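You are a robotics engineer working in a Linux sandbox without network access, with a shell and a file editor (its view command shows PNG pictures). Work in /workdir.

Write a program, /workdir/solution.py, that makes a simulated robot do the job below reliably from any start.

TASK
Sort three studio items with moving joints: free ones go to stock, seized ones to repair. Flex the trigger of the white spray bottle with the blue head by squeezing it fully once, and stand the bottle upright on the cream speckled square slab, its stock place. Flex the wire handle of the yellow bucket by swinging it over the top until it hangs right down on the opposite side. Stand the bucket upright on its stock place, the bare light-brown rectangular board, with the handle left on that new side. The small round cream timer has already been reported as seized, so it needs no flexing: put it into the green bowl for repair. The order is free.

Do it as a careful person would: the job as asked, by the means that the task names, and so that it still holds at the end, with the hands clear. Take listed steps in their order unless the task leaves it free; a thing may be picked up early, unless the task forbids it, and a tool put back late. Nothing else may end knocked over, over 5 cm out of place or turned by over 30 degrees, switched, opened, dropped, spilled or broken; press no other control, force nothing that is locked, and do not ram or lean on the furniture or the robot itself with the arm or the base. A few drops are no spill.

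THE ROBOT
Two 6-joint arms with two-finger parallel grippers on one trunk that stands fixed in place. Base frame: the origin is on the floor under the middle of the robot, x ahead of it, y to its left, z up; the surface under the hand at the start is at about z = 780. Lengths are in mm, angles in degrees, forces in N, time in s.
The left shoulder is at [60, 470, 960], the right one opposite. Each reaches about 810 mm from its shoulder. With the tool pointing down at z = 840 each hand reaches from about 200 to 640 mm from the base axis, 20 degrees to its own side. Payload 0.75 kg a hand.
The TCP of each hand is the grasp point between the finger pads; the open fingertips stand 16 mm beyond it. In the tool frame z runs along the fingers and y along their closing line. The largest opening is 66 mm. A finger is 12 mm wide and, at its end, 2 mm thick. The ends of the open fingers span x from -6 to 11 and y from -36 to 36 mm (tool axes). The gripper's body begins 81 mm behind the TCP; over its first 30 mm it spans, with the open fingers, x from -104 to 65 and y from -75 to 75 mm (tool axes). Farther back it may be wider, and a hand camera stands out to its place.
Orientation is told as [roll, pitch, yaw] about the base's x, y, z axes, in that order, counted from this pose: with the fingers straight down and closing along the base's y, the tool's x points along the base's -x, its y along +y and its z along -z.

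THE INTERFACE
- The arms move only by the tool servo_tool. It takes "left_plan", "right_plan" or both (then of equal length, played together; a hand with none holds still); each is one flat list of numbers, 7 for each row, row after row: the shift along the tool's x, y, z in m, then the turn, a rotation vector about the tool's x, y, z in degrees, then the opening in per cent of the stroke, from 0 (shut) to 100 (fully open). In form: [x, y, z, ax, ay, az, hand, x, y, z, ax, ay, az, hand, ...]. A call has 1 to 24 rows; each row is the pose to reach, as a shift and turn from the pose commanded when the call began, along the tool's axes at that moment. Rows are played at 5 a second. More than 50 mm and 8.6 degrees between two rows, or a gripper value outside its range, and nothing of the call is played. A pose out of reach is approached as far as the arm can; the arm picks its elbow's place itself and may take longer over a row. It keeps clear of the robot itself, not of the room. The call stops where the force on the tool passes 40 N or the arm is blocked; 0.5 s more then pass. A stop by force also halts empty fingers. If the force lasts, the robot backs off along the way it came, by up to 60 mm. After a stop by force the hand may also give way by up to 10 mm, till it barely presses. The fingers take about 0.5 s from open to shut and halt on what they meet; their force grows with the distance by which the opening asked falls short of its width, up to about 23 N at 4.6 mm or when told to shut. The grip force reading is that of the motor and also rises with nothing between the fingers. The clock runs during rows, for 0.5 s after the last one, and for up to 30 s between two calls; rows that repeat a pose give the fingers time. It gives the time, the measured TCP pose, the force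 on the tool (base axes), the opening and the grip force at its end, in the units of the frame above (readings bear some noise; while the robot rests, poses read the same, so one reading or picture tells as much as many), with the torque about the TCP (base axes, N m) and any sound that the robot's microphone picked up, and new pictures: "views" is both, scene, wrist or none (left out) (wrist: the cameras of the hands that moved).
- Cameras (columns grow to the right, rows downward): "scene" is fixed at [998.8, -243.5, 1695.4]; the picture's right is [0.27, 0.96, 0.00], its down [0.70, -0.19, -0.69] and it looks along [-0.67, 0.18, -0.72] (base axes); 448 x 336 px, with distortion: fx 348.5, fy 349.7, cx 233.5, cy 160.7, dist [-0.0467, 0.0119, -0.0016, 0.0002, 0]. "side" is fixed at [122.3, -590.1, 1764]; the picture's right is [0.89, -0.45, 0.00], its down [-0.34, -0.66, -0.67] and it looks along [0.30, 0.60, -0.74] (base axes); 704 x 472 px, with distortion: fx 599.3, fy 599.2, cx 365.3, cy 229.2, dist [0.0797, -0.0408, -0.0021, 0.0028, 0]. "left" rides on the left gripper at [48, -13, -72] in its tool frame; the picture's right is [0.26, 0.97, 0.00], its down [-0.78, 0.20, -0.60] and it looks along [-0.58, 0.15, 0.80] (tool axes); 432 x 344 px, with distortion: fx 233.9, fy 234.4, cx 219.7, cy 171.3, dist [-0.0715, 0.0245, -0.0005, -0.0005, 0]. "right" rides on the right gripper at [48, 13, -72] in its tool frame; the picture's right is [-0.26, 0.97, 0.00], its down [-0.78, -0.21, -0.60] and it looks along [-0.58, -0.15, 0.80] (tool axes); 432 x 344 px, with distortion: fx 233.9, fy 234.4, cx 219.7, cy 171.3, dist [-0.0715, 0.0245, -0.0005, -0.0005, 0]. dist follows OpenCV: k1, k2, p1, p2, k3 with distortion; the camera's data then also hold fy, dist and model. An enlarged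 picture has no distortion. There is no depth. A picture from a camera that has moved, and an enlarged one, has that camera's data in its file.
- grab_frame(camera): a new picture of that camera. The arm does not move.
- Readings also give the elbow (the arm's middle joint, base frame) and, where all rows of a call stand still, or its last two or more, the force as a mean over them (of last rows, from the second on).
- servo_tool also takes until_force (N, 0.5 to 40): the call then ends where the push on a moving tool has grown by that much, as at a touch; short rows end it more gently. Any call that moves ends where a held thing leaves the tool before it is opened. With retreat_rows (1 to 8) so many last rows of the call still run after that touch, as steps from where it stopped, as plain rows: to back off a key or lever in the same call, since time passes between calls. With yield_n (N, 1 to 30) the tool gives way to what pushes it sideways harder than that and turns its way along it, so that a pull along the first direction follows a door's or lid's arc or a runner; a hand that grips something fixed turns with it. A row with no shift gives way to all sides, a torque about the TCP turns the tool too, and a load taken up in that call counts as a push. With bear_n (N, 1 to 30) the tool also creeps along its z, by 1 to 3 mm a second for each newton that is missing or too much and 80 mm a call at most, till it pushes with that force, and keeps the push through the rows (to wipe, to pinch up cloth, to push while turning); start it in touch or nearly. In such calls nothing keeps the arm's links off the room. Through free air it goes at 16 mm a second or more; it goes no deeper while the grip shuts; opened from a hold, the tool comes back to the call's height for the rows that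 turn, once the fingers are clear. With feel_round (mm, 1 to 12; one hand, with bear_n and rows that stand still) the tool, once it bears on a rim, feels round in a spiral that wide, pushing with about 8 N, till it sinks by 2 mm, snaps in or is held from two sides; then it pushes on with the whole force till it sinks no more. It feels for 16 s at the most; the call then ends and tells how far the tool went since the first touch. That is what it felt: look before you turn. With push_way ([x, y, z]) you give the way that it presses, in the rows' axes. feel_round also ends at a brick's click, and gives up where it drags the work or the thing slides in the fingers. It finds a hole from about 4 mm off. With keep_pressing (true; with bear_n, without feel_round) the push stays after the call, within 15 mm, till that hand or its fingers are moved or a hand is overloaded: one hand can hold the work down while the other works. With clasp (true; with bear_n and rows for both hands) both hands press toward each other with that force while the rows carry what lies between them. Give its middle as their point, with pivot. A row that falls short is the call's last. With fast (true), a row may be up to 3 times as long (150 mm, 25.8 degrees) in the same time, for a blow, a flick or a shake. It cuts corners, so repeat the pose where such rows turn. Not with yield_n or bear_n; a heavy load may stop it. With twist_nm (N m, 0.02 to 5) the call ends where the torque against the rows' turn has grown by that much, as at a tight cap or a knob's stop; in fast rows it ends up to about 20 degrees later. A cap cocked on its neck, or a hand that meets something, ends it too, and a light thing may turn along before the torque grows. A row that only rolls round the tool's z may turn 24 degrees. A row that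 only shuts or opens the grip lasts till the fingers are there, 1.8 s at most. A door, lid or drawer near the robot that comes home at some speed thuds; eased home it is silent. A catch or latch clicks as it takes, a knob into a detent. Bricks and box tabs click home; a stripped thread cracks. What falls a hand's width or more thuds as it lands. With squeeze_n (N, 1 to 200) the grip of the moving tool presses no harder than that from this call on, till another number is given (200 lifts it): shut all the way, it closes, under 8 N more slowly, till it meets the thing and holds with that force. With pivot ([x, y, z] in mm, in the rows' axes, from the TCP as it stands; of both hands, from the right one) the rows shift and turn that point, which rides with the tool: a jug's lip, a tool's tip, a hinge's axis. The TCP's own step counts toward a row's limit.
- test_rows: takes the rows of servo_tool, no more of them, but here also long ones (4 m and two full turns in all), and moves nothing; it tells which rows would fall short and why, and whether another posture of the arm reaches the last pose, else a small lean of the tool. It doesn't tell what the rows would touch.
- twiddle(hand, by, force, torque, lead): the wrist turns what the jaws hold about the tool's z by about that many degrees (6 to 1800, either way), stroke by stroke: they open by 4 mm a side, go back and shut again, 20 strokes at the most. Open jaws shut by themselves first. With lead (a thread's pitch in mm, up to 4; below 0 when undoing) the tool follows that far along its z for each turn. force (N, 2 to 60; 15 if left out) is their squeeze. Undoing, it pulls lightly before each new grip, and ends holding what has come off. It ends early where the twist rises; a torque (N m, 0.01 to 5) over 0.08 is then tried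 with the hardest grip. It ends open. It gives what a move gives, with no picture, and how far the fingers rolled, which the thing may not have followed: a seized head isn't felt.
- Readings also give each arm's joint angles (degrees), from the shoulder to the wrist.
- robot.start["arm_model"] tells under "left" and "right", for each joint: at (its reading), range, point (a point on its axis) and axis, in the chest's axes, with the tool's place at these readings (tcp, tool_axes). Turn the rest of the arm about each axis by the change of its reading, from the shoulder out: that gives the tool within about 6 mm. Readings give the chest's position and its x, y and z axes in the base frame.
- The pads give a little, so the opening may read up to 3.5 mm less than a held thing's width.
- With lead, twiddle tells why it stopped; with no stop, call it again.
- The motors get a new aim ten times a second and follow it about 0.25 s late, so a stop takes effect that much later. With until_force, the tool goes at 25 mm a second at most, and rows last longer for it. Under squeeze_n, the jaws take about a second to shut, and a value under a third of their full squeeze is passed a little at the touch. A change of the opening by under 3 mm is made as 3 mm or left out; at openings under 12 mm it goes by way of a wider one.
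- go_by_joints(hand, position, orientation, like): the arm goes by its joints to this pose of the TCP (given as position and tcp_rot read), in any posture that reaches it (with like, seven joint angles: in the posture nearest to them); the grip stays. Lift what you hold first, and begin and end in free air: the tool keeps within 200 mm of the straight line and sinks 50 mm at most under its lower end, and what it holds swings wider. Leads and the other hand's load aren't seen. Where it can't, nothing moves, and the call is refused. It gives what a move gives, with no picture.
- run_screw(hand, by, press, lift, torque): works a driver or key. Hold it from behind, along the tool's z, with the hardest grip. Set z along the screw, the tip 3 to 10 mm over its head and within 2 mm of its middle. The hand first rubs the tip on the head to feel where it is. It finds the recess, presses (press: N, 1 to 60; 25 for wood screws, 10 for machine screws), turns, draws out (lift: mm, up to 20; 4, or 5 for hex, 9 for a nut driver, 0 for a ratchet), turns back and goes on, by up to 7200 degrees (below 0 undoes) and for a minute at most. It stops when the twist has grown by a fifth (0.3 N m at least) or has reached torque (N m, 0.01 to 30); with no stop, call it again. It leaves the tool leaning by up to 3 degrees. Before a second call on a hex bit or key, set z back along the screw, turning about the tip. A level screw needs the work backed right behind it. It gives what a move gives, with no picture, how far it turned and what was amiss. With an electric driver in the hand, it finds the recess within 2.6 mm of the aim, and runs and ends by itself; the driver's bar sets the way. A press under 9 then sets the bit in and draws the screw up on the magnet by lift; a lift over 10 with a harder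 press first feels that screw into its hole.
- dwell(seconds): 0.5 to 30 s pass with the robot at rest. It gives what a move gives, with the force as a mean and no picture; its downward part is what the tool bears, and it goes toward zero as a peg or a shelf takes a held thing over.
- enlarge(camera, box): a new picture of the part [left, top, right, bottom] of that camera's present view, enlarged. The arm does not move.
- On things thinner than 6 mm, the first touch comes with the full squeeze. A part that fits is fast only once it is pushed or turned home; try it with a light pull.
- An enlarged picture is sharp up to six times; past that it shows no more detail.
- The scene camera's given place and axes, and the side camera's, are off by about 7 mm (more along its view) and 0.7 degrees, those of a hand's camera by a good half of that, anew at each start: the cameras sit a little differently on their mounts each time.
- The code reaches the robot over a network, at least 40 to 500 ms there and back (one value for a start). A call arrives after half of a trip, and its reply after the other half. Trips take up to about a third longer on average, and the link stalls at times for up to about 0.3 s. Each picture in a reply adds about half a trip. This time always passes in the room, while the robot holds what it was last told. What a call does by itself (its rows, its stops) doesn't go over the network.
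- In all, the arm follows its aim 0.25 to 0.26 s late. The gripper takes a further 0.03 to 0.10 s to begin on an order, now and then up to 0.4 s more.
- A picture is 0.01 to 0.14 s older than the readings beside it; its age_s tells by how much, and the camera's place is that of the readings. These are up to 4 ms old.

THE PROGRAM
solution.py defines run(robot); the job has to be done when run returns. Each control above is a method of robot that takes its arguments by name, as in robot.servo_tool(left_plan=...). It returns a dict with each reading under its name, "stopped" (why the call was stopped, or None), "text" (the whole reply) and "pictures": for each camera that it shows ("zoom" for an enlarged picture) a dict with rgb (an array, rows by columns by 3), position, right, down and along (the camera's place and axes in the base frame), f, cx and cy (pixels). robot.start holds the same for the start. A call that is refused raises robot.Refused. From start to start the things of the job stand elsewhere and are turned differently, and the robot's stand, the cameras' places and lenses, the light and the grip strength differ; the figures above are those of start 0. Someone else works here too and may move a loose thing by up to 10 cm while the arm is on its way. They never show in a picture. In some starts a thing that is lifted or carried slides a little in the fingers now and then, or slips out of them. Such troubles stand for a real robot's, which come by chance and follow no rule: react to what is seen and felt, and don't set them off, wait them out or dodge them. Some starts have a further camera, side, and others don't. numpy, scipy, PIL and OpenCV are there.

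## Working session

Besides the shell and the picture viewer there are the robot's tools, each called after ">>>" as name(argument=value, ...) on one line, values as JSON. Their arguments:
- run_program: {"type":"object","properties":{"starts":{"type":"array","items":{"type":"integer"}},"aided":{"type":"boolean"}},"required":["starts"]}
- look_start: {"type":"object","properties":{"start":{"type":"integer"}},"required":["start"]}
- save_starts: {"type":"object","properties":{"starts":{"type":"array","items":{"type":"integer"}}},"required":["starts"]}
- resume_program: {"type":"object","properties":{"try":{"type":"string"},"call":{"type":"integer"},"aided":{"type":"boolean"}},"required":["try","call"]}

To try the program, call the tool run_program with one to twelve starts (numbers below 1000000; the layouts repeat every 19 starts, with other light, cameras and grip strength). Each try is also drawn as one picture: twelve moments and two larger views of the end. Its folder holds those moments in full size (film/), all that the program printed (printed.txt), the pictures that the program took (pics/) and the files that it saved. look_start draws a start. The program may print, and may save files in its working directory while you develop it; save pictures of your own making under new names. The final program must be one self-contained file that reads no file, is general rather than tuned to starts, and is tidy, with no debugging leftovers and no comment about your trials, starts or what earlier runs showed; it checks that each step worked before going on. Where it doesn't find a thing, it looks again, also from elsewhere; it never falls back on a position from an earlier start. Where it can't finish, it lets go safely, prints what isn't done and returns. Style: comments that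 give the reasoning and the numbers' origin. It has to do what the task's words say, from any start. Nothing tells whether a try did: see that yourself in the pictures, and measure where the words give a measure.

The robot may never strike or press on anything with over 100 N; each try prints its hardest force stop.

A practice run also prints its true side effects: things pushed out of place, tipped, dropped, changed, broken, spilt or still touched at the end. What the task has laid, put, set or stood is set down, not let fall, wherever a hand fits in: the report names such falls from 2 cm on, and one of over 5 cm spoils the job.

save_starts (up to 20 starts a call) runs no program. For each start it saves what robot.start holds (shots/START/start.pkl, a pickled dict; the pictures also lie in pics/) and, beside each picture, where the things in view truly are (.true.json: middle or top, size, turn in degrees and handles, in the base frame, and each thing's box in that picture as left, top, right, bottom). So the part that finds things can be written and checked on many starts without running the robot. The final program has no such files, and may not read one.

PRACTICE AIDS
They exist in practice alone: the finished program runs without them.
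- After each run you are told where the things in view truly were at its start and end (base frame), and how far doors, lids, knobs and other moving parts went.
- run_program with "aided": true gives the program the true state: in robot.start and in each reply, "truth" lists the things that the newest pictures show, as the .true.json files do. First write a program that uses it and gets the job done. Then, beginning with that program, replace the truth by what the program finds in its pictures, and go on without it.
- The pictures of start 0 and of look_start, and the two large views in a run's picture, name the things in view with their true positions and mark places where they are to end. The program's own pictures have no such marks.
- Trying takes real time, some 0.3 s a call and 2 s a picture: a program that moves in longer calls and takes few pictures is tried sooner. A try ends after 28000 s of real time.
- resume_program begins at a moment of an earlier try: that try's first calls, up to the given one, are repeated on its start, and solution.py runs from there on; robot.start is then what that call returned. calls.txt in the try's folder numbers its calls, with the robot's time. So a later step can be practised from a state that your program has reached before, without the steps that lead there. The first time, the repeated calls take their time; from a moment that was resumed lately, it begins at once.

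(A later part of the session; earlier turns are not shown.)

View /workdir/dev/m.png

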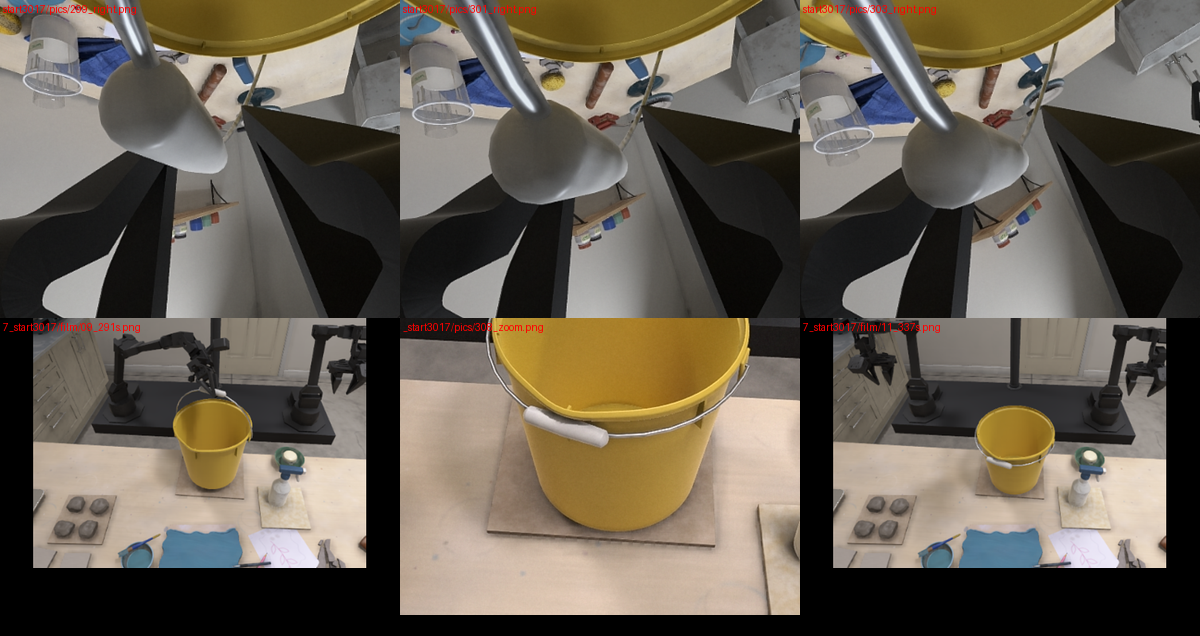

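>>> run_program(starts=[41001,52014,63027,74040,85053,96066,107079,218092,329105,440118,551131,662144])

```text
start 41001: the program ran to its end; ended at 285 s after 310 calls; force stops 0; side effects: none; picture: runs/088_start41001/film.png
truly, at the start (base frame, mm): kitchen timer middle [330.0, 155.0, 797.0], turned 57.0 degrees; scrap bowl middle [399.0, 344.0, 806.0], turned 9.0 degrees; reclaim bucket handle middle [347.0, -390.0, 1018.0], turned to 93.0 degrees (shut 93.0, open -93.0); trigger of the water sprayer middle [570.0, -58.0, 939.0], turned to -0.0 degrees (shut 0.0, open 22.0); water sprayer middle [570.0, -87.0, 882.0], turned -90.0 degrees; kiln shelf middle [491.0, 144.0, 785.0], turned 175.0 degrees; reclaim bucket middle [480.0, -390.0, 912.0], turned -90.0 degrees; spare board middle [400.0, -130.0, 783.0], turned -90.0 degrees
truly, at the end (base frame, mm): kitchen timer middle [404.0, 342.0, 804.0], turned 88.0 degrees; scrap bowl middle [400.0, 344.0, 806.0], turned 10.0 degrees; reclaim bucket handle middle [517.0, -192.0, 1025.0], turned to -93.0 degrees (shut 93.0, open -93.0); trigger of the water sprayer middle [431.0, 166.0, 949.0], turned to -0.0 degrees (shut 0.0, open 22.0); water sprayer middle [450.0, 143.0, 892.0], turned -49.0 degrees; kiln shelf middle [491.0, 144.0, 785.0], turned 175.0 degrees; reclaim bucket middle [399.0, -133.0, 919.0], turned -117.0 degrees; spare board middle [400.0, -130.0, 783.0], turned -90.0 degrees; dial middle [404.0, 342.0, 835.0], turned to 0.0 degrees (shut 0.0, open 355.0)
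truly, parts that move: reclaim bucket handle turns from 93 (shut) to -93 (open) degrees: 93 at the start, -93 to 93 on the way, -93 at the end; trigger of the water sprayer turns from 0 (shut) to 22 (open) degrees: -0 at the start, -0 to 22 on the way, -0 at the end; dial turns from 0 (shut) to 355 (open) degrees: 0 at the start, 0 to 0 on the way, 0 at the end
done: timer into the bowl
done: spray bottle flexed and on the slab
done: bucket handle swung over and bucket on the board

start 52014: the program ran to its end; ended at 396 s after 315 calls; force stops 0; side effects: none; picture: runs/088_start52014/film.png
truly, at the start (base frame, mm): kitchen timer middle [267.0, 285.0, 797.0], turned -44.0 degrees; scrap bowl middle [271.0, 427.0, 806.0], turned 3.0 degrees; reclaim bucket handle middle [297.0, -190.0, 1018.0], turned to 93.0 degrees (shut 93.0, open -93.0); trigger of the water sprayer middle [520.0, 142.0, 939.0], turned to -0.0 degrees (shut 0.0, open 22.0); water sprayer middle [520.0, 113.0, 882.0], turned -90.0 degrees; kiln shelf middle [479.0, 397.0, 785.0], turned 160.0 degrees; reclaim bucket middle [430.0, -190.0, 912.0], turned -90.0 degrees; spare board middle [350.0, 70.0, 783.0], turned -90.0 degrees; dial middle [267.0, 285.0, 828.0], turned to 0.0 degrees (shut 0.0, open 355.0); pat of clay middle [553.0, -446.0, 800.0], turned -2.0 degrees
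truly, at the end (base frame, mm): kitchen timer middle [269.0, 431.0, 804.0], turned -14.0 degrees; scrap bowl middle [271.0, 427.0, 806.0], turned 3.0 degrees; reclaim bucket handle middle [443.0, -31.0, 1025.0], turned to -93.0 degrees (shut 93.0, open -93.0); trigger of the water sprayer middle [446.0, 417.0, 949.0], turned to -0.0 degrees (shut 0.0, open 22.0); water sprayer middle [455.0, 388.0, 892.0], turned -74.0 degrees; kiln shelf middle [479.0, 397.0, 785.0], turned 160.0 degrees; reclaim bucket middle [356.0, 69.0, 919.0], turned -139.0 degrees; spare board middle [350.0, 70.0, 783.0], turned -90.0 degrees; dial middle [269.0, 431.0, 835.0], turned to 1.0 degrees (shut 0.0, open 355.0); pat of clay middle [553.0, -446.0, 800.0], turned -2.0 degrees
truly, parts that move: reclaim bucket handle turns from 93 (shut) to -93 (open) degrees: 93 at the start, -93 to 93 on the way, -93 at the end; trigger of the water sprayer turns from 0 (shut) to 22 (open) degrees: -0 at the start, -0 to 22 on the way, -0 at the end; dial turns from 0 (shut) to 355 (open) degrees: 0 at the start, 0 to 1 on the way, 1 at the end
done: timer into the bowl
done: spray bottle flexed and on the slab
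done: bucket handle swung over and bucket on the board

start 63027: the program ran to its end; ended at 301 s after 319 calls; force stops 0; side effects: none; picture: runs/088_start63027/film.png
truly, at the start (base frame, mm): kitchen timer middle [393.0, 163.0, 797.0], turned -102.0 degrees; scrap bowl middle [353.0, 393.0, 806.0], turned -71.0 degrees; reclaim bucket handle middle [347.0, -290.0, 1018.0], turned to 93.0 degrees (shut 93.0, open -93.0); trigger of the water sprayer middle [570.0, 42.0, 939.0], turned to -0.0 degrees (shut 0.0, open 22.0); water sprayer middle [570.0, 13.0, 882.0], turned -90.0 degrees; kiln shelf middle [545.0, 250.0, 785.0], turned -4.0 degrees; reclaim bucket middle [480.0, -290.0, 912.0], turned -90.0 degrees; spare board middle [400.0, -30.0, 783.0], turned -90.0 degrees
truly, at the end (base frame, mm): kitchen timer middle [355.0, 392.0, 804.0], turned -74.0 degrees; scrap bowl middle [354.0, 393.0, 806.0], turned -71.0 degrees; reclaim bucket handle middle [520.0, -88.0, 1025.0], turned to -93.0 degrees (shut 93.0, open -93.0); trigger of the water sprayer middle [521.0, 277.0, 949.0], turned to -0.0 degrees (shut 0.0, open 22.0); water sprayer middle [519.0, 247.0, 892.0], turned -93.0 degrees; kiln shelf middle [545.0, 250.0, 785.0], turned -4.0 degrees; reclaim bucket middle [401.0, -31.0, 919.0], turned -116.0 degrees; spare board middle [400.0, -30.0, 783.0], turned -90.0 degrees; dial middle [355.0, 392.0, 835.0], turned to 0.0 degrees (shut 0.0, open 355.0)
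truly, parts that move: reclaim bucket handle turns from 93 (shut) to -93 (open) degrees: 93 at the start, -93 to 93 on the way, -93 at the end; trigger of the water sprayer turns from 0 (shut) to 22 (open) degrees: -0 at the start, -0 to 22 on the way, -0 at the end; dial turns from 0 (shut) to 355 (open) degrees: 0 at the start, 0 to 0 on the way, 0 at the end
done: timer into the bowl
done: spray bottle flexed and on the slab
done: bucket handle swung over and bucket on the board

start 74040: the program ran to its end; ended at 301 s after 314 calls; force stops 0; side effects: none; picture: runs/088_start74040/film.png
truly, at the start (base frame, mm): kitchen timer middle [368.0, 312.0, 797.0], turned -6.0 degrees; scrap bowl middle [432.0, 467.0, 806.0], turned 168.0 degrees; reclaim bucket handle middle [347.0, -240.0, 1018.0], turned to 93.0 degrees (shut 93.0, open -93.0); trigger of the water sprayer middle [570.0, 92.0, 939.0], turned to -0.0 degrees (shut 0.0, open 22.0); water sprayer middle [570.0, 63.0, 882.0], turned -90.0 degrees; kiln shelf middle [510.0, 270.0, 785.0], turned -90.0 degrees; reclaim bucket middle [480.0, -240.0, 912.0], turned -90.0 degrees; spare board middle [400.0, 20.0, 783.0], turned -90.0 degrees; dial middle [368.0, 312.0, 828.0], turned to 0.0 degrees (shut 0.0, open 355.0)
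truly, at the end (base frame, mm): kitchen timer middle [434.0, 467.0, 804.0], turned 22.0 degrees; scrap bowl middle [433.0, 467.0, 806.0], turned 168.0 degrees; reclaim bucket handle middle [517.0, -40.0, 1025.0], turned to -93.0 degrees (shut 93.0, open -93.0); trigger of the water sprayer middle [490.0, 300.0, 949.0], turned to -0.0 degrees (shut 0.0, open 22.0); water sprayer middle [487.0, 271.0, 892.0], turned -95.0 degrees; kiln shelf middle [510.0, 270.0, 785.0], turned -90.0 degrees; reclaim bucket middle [398.0, 19.0, 919.0], turned -116.0 degrees; spare board middle [400.0, 20.0, 783.0], turned -90.0 degrees; dial middle [434.0, 467.0, 835.0], turned to 0.0 degrees (shut 0.0, open 355.0)
truly, parts that move: reclaim bucket handle turns from 93 (shut) to -93 (open) degrees: 93 at the start, -93 to 93 on the way, -93 at the end; trigger of the water sprayer turns from 0 (shut) to 22 (open) degrees: -0 at the start, -0 to 22 on the way, -0 at the end; dial turns from 0 (shut) to 355 (open) degrees: 0 at the start, 0 to 0 on the way, 0 at the end
done: timer into the bowl
done: spray bottle flexed and on the slab
done: bucket handle swung over and bucket on the board

start 85053: the program ran to its end; ended at 313 s after 317 calls; force stops 0; side effects: none; picture: runs/088_start85053/film.png
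truly, at the start (base frame, mm): kitchen timer middle [273.0, 227.0, 797.0], turned 109.0 degrees; scrap bowl middle [302.0, 491.0, 806.0], turned 40.0 degrees; reclaim bucket handle middle [297.0, -240.0, 1018.0], turned to 93.0 degrees (shut 93.0, open -93.0); trigger of the water sprayer middle [520.0, 92.0, 939.0], turned to -0.0 degrees (shut 0.0, open 22.0); water sprayer middle [520.0, 63.0, 882.0], turned -90.0 degrees; kiln shelf middle [494.0, 289.0, 785.0], turned 87.0 degrees; reclaim bucket middle [430.0, -240.0, 912.0], turned -90.0 degrees; spare board middle [350.0, 20.0, 783.0], turned -90.0 degrees; dial middle [273.0, 227.0, 828.0], turned to 0.0 degrees (shut 0.0, open 355.0); pat of clay middle [553.0, -496.0, 800.0], turned -2.0 degrees; pat of clay middle [553.0, -400.0, 800.0], turned -90.0 degrees
truly, at the end (base frame, mm): kitchen timer middle [306.0, 491.0, 804.0], turned 165.0 degrees; scrap bowl middle [302.0, 491.0, 806.0], turned 40.0 degrees; reclaim bucket handle middle [475.0, -13.0, 1025.0], turned to -93.0 degrees (shut 93.0, open -93.0); trigger of the water sprayer middle [470.0, 313.0, 949.0], turned to -0.0 degrees (shut 0.0, open 22.0); water sprayer middle [469.0, 284.0, 892.0], turned -92.0 degrees; kiln shelf middle [494.0, 289.0, 785.0], turned 87.0 degrees; reclaim bucket middle [347.0, 23.0, 919.0], turned -106.0 degrees; spare board middle [350.0, 20.0, 783.0], turned -90.0 degrees; dial middle [306.0, 491.0, 835.0], turned to 0.0 degrees (shut 0.0, open 355.0); pat of clay middle [553.0, -496.0, 800.0], turned -2.0 degrees; pat of clay middle [553.0, -400.0, 800.0], turned -90.0 degrees
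truly, parts that move: reclaim bucket handle turns from 93 (shut) to -93 (open) degrees: 93 at the start, -93 to 93 on the way, -93 at the end; trigger of the water sprayer turns from 0 (shut) to 22 (open) degrees: -0 at the start, -0 to 22 on the way, -0 at the end; dial turns from 0 (shut) to 355 (open) degrees: 0 at the start, 0 to 0 on the way, 0 at the end
done: timer into the bowl
done: spray bottle flexed and on the slab
done: bucket handle swung over and bucket on the board

start 96066: the program ran to its end; ended at 368 s after 367 calls; force stops 0; side effects: none; picture: runs/088_start96066/film.png
truly, at the start (base frame, mm): kitchen timer middle [314.0, 222.0, 797.0], turned -2.0 degrees; scrap bowl middle [294.0, 439.0, 806.0], turned 96.0 degrees; reclaim bucket handle middle [297.0, -240.0, 1018.0], turned to 93.0 degrees (shut 93.0, open -93.0); trigger of the water sprayer middle [520.0, 92.0, 939.0], turned to -0.0 degrees (shut 0.0, open 22.0); water sprayer middle [520.0, 63.0, 882.0], turned -90.0 degrees; kiln shelf middle [491.0, 291.0, 785.0], turned 70.0 degrees; reclaim bucket middle [430.0, -240.0, 912.0], turned -90.0 degrees; spare board middle [350.0, 20.0, 783.0], turned -90.0 degrees; dial middle [314.0, 222.0, 828.0], turned to 0.0 degrees (shut 0.0, open 355.0); pat of clay middle [553.0, -496.0, 800.0], turned -2.0 degrees; pat of clay middle [553.0, -400.0, 800.0], turned -90.0 degrees
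truly, at the end (base frame, mm): kitchen timer middle [296.0, 438.0, 804.0], turned 36.0 degrees; scrap bowl middle [294.0, 439.0, 806.0], turned 96.0 degrees; reclaim bucket handle middle [471.0, -25.0, 1025.0], turned to -93.0 degrees (shut 93.0, open -93.0); trigger of the water sprayer middle [469.0, 323.0, 949.0], turned to -0.0 degrees (shut 0.0, open 22.0); water sprayer middle [468.0, 293.0, 892.0], turned -92.0 degrees; kiln shelf middle [491.0, 291.0, 785.0], turned 70.0 degrees; reclaim bucket middle [350.0, 28.0, 919.0], turned -114.0 degrees; spare board middle [350.0, 20.0, 783.0], turned -90.0 degrees; dial middle [296.0, 438.0, 835.0], turned to 0.0 degrees (shut 0.0, open 355.0); pat of clay middle [553.0, -496.0, 800.0], turned -2.0 degrees; pat of clay middle [553.0, -400.0, 800.0], turned -90.0 degrees
truly, parts that move: reclaim bucket handle turns from 93 (shut) to -93 (open) degrees: 93 at the start, -93 to 93 on the way, -93 at the end; trigger of the water sprayer turns from 0 (shut) to 22 (open) degrees: -0 at the start, -0 to 22 on the way, -0 at the end; dial turns from 0 (shut) to 355 (open) degrees: 0 at the start, 0 to 0 on the way, 0 at the end
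done: timer into the bowl
done: spray bottle flexed and on the slab
done: bucket handle swung over and bucket on the board

start 107079: the program ran to its end; ended at 372 s after 341 calls; force stops 0; side effects: none; picture: runs/088_start107079/film.png
truly, at the start (base frame, mm): kitchen timer middle [300.0, 164.0, 797.0], turned -68.0 degrees; scrap bowl middle [350.0, 310.0, 806.0], turned -90.0 degrees; reclaim bucket handle middle [347.0, -290.0, 1018.0], turned to 93.0 degrees (shut 93.0, open -93.0); trigger of the water sprayer middle [570.0, 42.0, 939.0], turned to -0.0 degrees (shut 0.0, open 22.0); water sprayer middle [570.0, 13.0, 882.0], turned -90.0 degrees; kiln shelf middle [554.0, 264.0, 785.0], turned 83.0 degrees; reclaim bucket middle [480.0, -290.0, 912.0], turned -90.0 degrees; spare board middle [400.0, -30.0, 783.0], turned -90.0 degrees
truly, at the end (base frame, mm): kitchen timer middle [353.0, 305.0, 804.0], turned -56.0 degrees; scrap bowl middle [351.0, 309.0, 806.0], turned -90.0 degrees; reclaim bucket handle middle [513.0, -100.0, 1025.0], turned to -93.0 degrees (shut 93.0, open -93.0); trigger of the water sprayer middle [533.0, 289.0, 949.0], turned to -0.0 degrees (shut 0.0, open 22.0); water sprayer middle [532.0, 259.0, 892.0], turned -92.0 degrees; kiln shelf middle [554.0, 264.0, 785.0], turned 83.0 degrees; reclaim bucket middle [405.0, -23.0, 919.0], turned -126.0 degrees; spare board middle [400.0, -30.0, 783.0], turned -90.0 degrees; dial middle [353.0, 305.0, 835.0], turned to 0.0 degrees (shut 0.0, open 355.0)
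truly, parts that move: reclaim bucket handle turns from 93 (shut) to -93 (open) degrees: 93 at the start, -93 to 93 on the way, -93 at the end; trigger of the water sprayer turns from 0 (shut) to 22 (open) degrees: -0 at the start, -0 to 22 on the way, -0 at the end; dial turns from 0 (shut) to 355 (open) degrees: 0 at the start, 0 to 0 on the way, 0 at the end
timer into the bowl: the timer is no longer where it was; looking again
done: timer into the bowl
done: spray bottle flexed and on the slab
done: bucket handle swung over and bucket on the board

start 218092: the program ran to its end; ended at 329 s after 329 calls; force stops 0; side effects: none; picture: runs/088_start218092/film.png
truly, at the start (base frame, mm): kitchen timer middle [373.0, 285.0, 797.0], turned 162.0 degrees; scrap bowl middle [339.0, 500.0, 806.0], turned -101.0 degrees; reclaim bucket handle middle [297.0, -240.0, 1018.0], turned to 93.0 degrees (shut 93.0, open -93.0); trigger of the water sprayer middle [520.0, 92.0, 939.0], turned to -0.0 degrees (shut 0.0, open 22.0); water sprayer middle [520.0, 63.0, 882.0], turned -90.0 degrees; kiln shelf middle [527.0, 269.0, 785.0], turned 94.0 degrees; reclaim bucket middle [430.0, -240.0, 912.0], turned -90.0 degrees; spare board middle [350.0, 20.0, 783.0], turned -90.0 degrees; dial middle [373.0, 285.0, 828.0], turned to 0.0 degrees (shut 0.0, open 355.0); pat of clay middle [553.0, -496.0, 800.0], turned -2.0 degrees; pat of clay middle [553.0, -400.0, 800.0], turned -90.0 degrees
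truly, at the end (base frame, mm): kitchen timer middle [341.0, 501.0, 804.0], turned -161.0 degrees; scrap bowl middle [339.0, 500.0, 806.0], turned -101.0 degrees; reclaim bucket handle middle [478.0, -31.0, 1025.0], turned to -93.0 degrees (shut 93.0, open -93.0); trigger of the water sprayer middle [508.0, 301.0, 949.0], turned to -0.0 degrees (shut 0.0, open 22.0); water sprayer middle [507.0, 271.0, 892.0], turned -93.0 degrees; kiln shelf middle [527.0, 269.0, 785.0], turned 94.0 degrees; reclaim bucket middle [355.0, 19.0, 919.0], turned -112.0 degrees; spare board middle [350.0, 20.0, 783.0], turned -90.0 degrees; dial middle [341.0, 501.0, 835.0], turned to 0.0 degrees (shut 0.0, open 355.0); pat of clay middle [553.0, -496.0, 800.0], turned -2.0 degrees; pat of clay middle [553.0, -400.0, 800.0], turned -90.0 degrees
truly, parts that move: reclaim bucket handle turns from 93 (shut) to -93 (open) degrees: 93 at the start, -93 to 93 on the way, -93 at the end; trigger of the water sprayer turns from 0 (shut) to 22 (open) degrees: -0 at the start, -0 to 22 on the way, -0 at the end; dial turns from 0 (shut) to 355 (open) degrees: 0 at the start, 0 to 0 on the way, 0 at the end
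done: timer into the bowl
done: spray bottle flexed and on the slab
bucket handle swung over and bucket on the board: the bucket is no longer where it was; looking again
done: bucket handle swung over and bucket on the board

start 329105: the program ran to its end; ended at 294 s after 334 calls; force stops 0; side effects: none; picture: runs/088_start329105/film.png
truly, at the start (base frame, mm): kitchen timer middle [320.0, 220.0, 797.0], turned 49.0 degrees; scrap bowl middle [294.0, 367.0, 806.0], turned 178.0 degrees; reclaim bucket handle middle [297.0, -240.0, 1018.0], turned to 93.0 degrees (shut 93.0, open -93.0); trigger of the water sprayer middle [520.0, 103.0, 939.0], turned to -0.0 degrees (shut 0.0, open 22.0); water sprayer middle [521.0, 74.0, 882.0], turned -87.0 degrees; kiln shelf middle [490.0, 301.0, 785.0], turned 104.0 degrees; reclaim bucket middle [430.0, -240.0, 912.0], turned -90.0 degrees; spare board middle [350.0, 20.0, 783.0], turned -90.0 degrees; dial middle [320.0, 220.0, 828.0], turned to 0.0 degrees (shut 0.0, open 355.0); pat of clay middle [553.0, -496.0, 800.0], turned -2.0 degrees; pat of clay middle [553.0, -400.0, 800.0], turned -90.0 degrees
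truly, at the end (base frame, mm): kitchen timer middle [295.0, 368.0, 804.0], turned 71.0 degrees; scrap bowl middle [294.0, 367.0, 806.0], turned 178.0 degrees; reclaim bucket handle middle [470.0, -34.0, 1025.0], turned to -93.0 degrees (shut 93.0, open -93.0); trigger of the water sprayer middle [464.0, 328.0, 949.0], turned to -0.0 degrees (shut 0.0, open 22.0); water sprayer middle [465.0, 298.0, 892.0], turned -87.0 degrees; kiln shelf middle [490.0, 301.0, 785.0], turned 104.0 degrees; reclaim bucket middle [351.0, 25.0, 919.0], turned -116.0 degrees; spare board middle [350.0, 20.0, 783.0], turned -90.0 degrees; dial middle [295.0, 368.0, 835.0], turned to 0.0 degrees (shut 0.0, open 355.0); pat of clay middle [553.0, -496.0, 800.0], turned -2.0 degrees; pat of clay middle [553.0, -400.0, 800.0], turned -90.0 degrees
truly, parts that move: reclaim bucket handle turns from 93 (shut) to -93 (open) degrees: 93 at the start, -93 to 93 on the way, -93 at the end; trigger of the water sprayer turns from 0 (shut) to 22 (open) degrees: -0 at the start, -0 to 22 on the way, -0 at the end; dial turns from 0 (shut) to 355 (open) degrees: 0 at the start, 0 to 0 on the way, 0 at the end
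done: timer into the bowl
done: spray bottle flexed and on the slab
done: bucket handle swung over and bucket on the board

start 440118: the program ran to its end; ended at 427 s after 324 calls; force stops 0; side effects: none; picture: runs/088_start440118/film.png
truly, at the start (base frame, mm): kitchen timer middle [314.0, 222.0, 797.0], turned -2.0 degrees; scrap bowl middle [294.0, 439.0, 806.0], turned 96.0 degrees; reclaim bucket handle middle [297.0, -240.0, 1018.0], turned to 93.0 degrees (shut 93.0, open -93.0); trigger of the water sprayer middle [520.0, 92.0, 939.0], turned to -0.0 degrees (shut 0.0, open 22.0); water sprayer middle [520.0, 63.0, 882.0], turned -90.0 degrees; kiln shelf middle [491.0, 291.0, 785.0], turned 70.0 degrees; reclaim bucket middle [430.0, -240.0, 912.0], turned -90.0 degrees; spare board middle [350.0, 20.0, 783.0], turned -90.0 degrees; dial middle [314.0, 222.0, 828.0], turned to 0.0 degrees (shut 0.0, open 355.0); pat of clay middle [553.0, -496.0, 800.0], turned -2.0 degrees; pat of clay middle [553.0, -400.0, 800.0], turned -90.0 degrees
truly, at the end (base frame, mm): kitchen timer middle [297.0, 439.0, 804.0], turned 33.0 degrees; scrap bowl middle [294.0, 439.0, 806.0], turned 96.0 degrees; reclaim bucket handle middle [477.0, -20.0, 1025.0], turned to -93.0 degrees (shut 93.0, open -93.0); trigger of the water sprayer middle [458.0, 314.0, 949.0], turned to -0.0 degrees (shut 0.0, open 22.0); water sprayer middle [462.0, 284.0, 892.0], turned -83.0 degrees; kiln shelf middle [491.0, 291.0, 785.0], turned 70.0 degrees; reclaim bucket middle [353.0, 27.0, 919.0], turned -111.0 degrees; spare board middle [350.0, 20.0, 783.0], turned -90.0 degrees; dial middle [297.0, 439.0, 835.0], turned to 0.0 degrees (shut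 0.0, open 355.0); pat of clay middle [553.0, -496.0, 800.0], turned -2.0 degrees; pat of clay middle [553.0, -400.0, 800.0], turned -90.0 degrees
truly, parts that move: reclaim bucket handle turns from 93 (shut) to -93 (open) degrees: 93 at the start, -93 to 93 on the way, -93 at the end; trigger of the water sprayer turns from 0 (shut) to 22 (open) degrees: -0 at the start, -0 to 22 on the way, -0 at the end; dial turns from 0 (shut) to 355 (open) degrees: 0 at the start, 0 to 0 on the way, 0 at the end
done: timer into the bowl
done: spray bottle flexed and on the slab
done: bucket handle swung over and bucket on the board

start 551131: the program ran to its end; ended at 297 s after 288 calls; force stops 0; side effects: none; picture: runs/088_start551131/film.png
truly, at the start (base frame, mm): kitchen timer middle [303.0, 239.0, 797.0], turned 11.0 degrees; scrap bowl middle [282.0, 376.0, 806.0], turned 154.0 degrees; reclaim bucket handle middle [297.0, -240.0, 1018.0], turned to 93.0 degrees (shut 93.0, open -93.0); trigger of the water sprayer middle [520.0, 92.0, 939.0], turned to -0.0 degrees (shut 0.0, open 22.0); water sprayer middle [520.0, 63.0, 882.0], turned -90.0 degrees; kiln shelf middle [511.0, 278.0, 785.0], turned -1.0 degrees; reclaim bucket middle [430.0, -240.0, 912.0], turned -90.0 degrees; spare board middle [350.0, 20.0, 783.0], turned -90.0 degrees; dial middle [303.0, 239.0, 828.0], turned to 0.0 degrees (shut 0.0, open 355.0); pat of clay middle [553.0, -496.0, 800.0], turned -2.0 degrees; pat of clay middle [553.0, -400.0, 800.0], turned -90.0 degrees
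truly, at the end (base frame, mm): kitchen timer middle [283.0, 375.0, 804.0], turned 36.0 degrees; scrap bowl middle [282.0, 376.0, 806.0], turned 154.0 degrees; reclaim bucket handle middle [473.0, -35.0, 1025.0], turned to -93.0 degrees (shut 93.0, open -93.0); trigger of the water sprayer middle [487.0, 306.0, 949.0], turned to -0.0 degrees (shut 0.0, open 22.0); water sprayer middle [485.0, 276.0, 892.0], turned -93.0 degrees; kiln shelf middle [511.0, 278.0, 785.0], turned -1.0 degrees; reclaim bucket middle [351.0, 19.0, 919.0], turned -114.0 degrees; spare board middle [350.0, 20.0, 783.0], turned -90.0 degrees; dial middle [283.0, 375.0, 835.0], turned to 0.0 degrees (shut 0.0, open 355.0); pat of clay middle [553.0, -496.0, 800.0], turned -2.0 degrees; pat of clay middle [553.0, -400.0, 800.0], turned -90.0 degrees
truly, parts that move: reclaim bucket handle turns from 93 (shut) to -93 (open) degrees: 93 at the start, -93 to 93 on the way, -93 at the end; trigger of the water sprayer turns from 0 (shut) to 22 (open) degrees: -0 at the start, -0 to 22 on the way, -0 at the end; dial turns from 0 (shut) to 355 (open) degrees: 0 at the start, 0 to 0 on the way, 0 at the end
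done: timer into the bowl
done: spray bottle flexed and on the slab
done: bucket handle swung over and bucket on the board

start 662144: the program ran to its end; ended at 297 s after 285 calls; force stops 0; side effects: none; picture: runs/088_start662144/film.png
truly, at the start (base frame, mm): kitchen timer middle [307.0, 208.0, 797.0], turned 171.0 degrees; scrap bowl middle [287.0, 426.0, 806.0], turned 15.0 degrees; reclaim bucket handle middle [297.0, -240.0, 1018.0], turned to 93.0 degrees (shut 93.0, open -93.0); trigger of the water sprayer middle [520.0, 92.0, 939.0], turned to -0.0 degrees (shut 0.0, open 22.0); water sprayer middle [520.0, 63.0, 882.0], turned -90.0 degrees; kiln shelf middle [534.0, 284.0, 785.0], turned -174.0 degrees; reclaim bucket middle [430.0, -240.0, 912.0], turned -90.0 degrees; spare board middle [350.0, 20.0, 783.0], turned -90.0 degrees; dial middle [307.0, 208.0, 828.0], turned to 0.0 degrees (shut 0.0, open 355.0); pat of clay middle [553.0, -496.0, 800.0], turned -2.0 degrees; pat of clay middle [553.0, -400.0, 800.0], turned -90.0 degrees
truly, at the end (base frame, mm): kitchen timer middle [289.0, 424.0, 804.0], turned -151.0 degrees; scrap bowl middle [287.0, 426.0, 806.0], turned 15.0 degrees; reclaim bucket handle middle [471.0, -51.0, 1025.0], turned to -93.0 degrees (shut 93.0, open -93.0); trigger of the water sprayer middle [510.0, 310.0, 949.0], turned to -0.0 degrees (shut 0.0, open 22.0); water sprayer middle [509.0, 280.0, 892.0], turned -92.0 degrees; kiln shelf middle [534.0, 284.0, 785.0], turned -174.0 degrees; reclaim bucket middle [355.0, 15.0, 919.0], turned -120.0 degrees; spare board middle [350.0, 20.0, 783.0], turned -90.0 degrees; dial middle [289.0, 424.0, 835.0], turned to 0.0 degrees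 (shut 0.0, open 355.0); pat of clay middle [553.0, -496.0, 800.0], turned -2.0 degrees; pat of clay middle [553.0, -400.0, 800.0], turned -90.0 degrees
truly, parts that move: reclaim bucket handle turns from 93 (shut) to -93 (open) degrees: 93 at the start, -93 to 93 on the way, -93 at the end; trigger of the water sprayer turns from 0 (shut) to 22 (open) degrees: -0 at the start, -0 to 22 on the way, -0 at the end; dial turns from 0 (shut) to 355 (open) degrees: 0 at the start, 0 to 0 on the way, 0 at the end
done: timer into the bowl
done: spray bottle flexed and on the slab
done: bucket handle swung over and bucket on the board
```

```bash
cd /workdir && cmp solution.py dev/core_v2.py && echo SAME && wc -l solution.py && python3 -m py_compile solution.py && echo COMPILES && grep -nE "open\(|pickle|truth|imwrite|\.save\(" solution.py; echo "grep done"
```

```text
SAME
1767 solution.py
COMPILES
grep done
```

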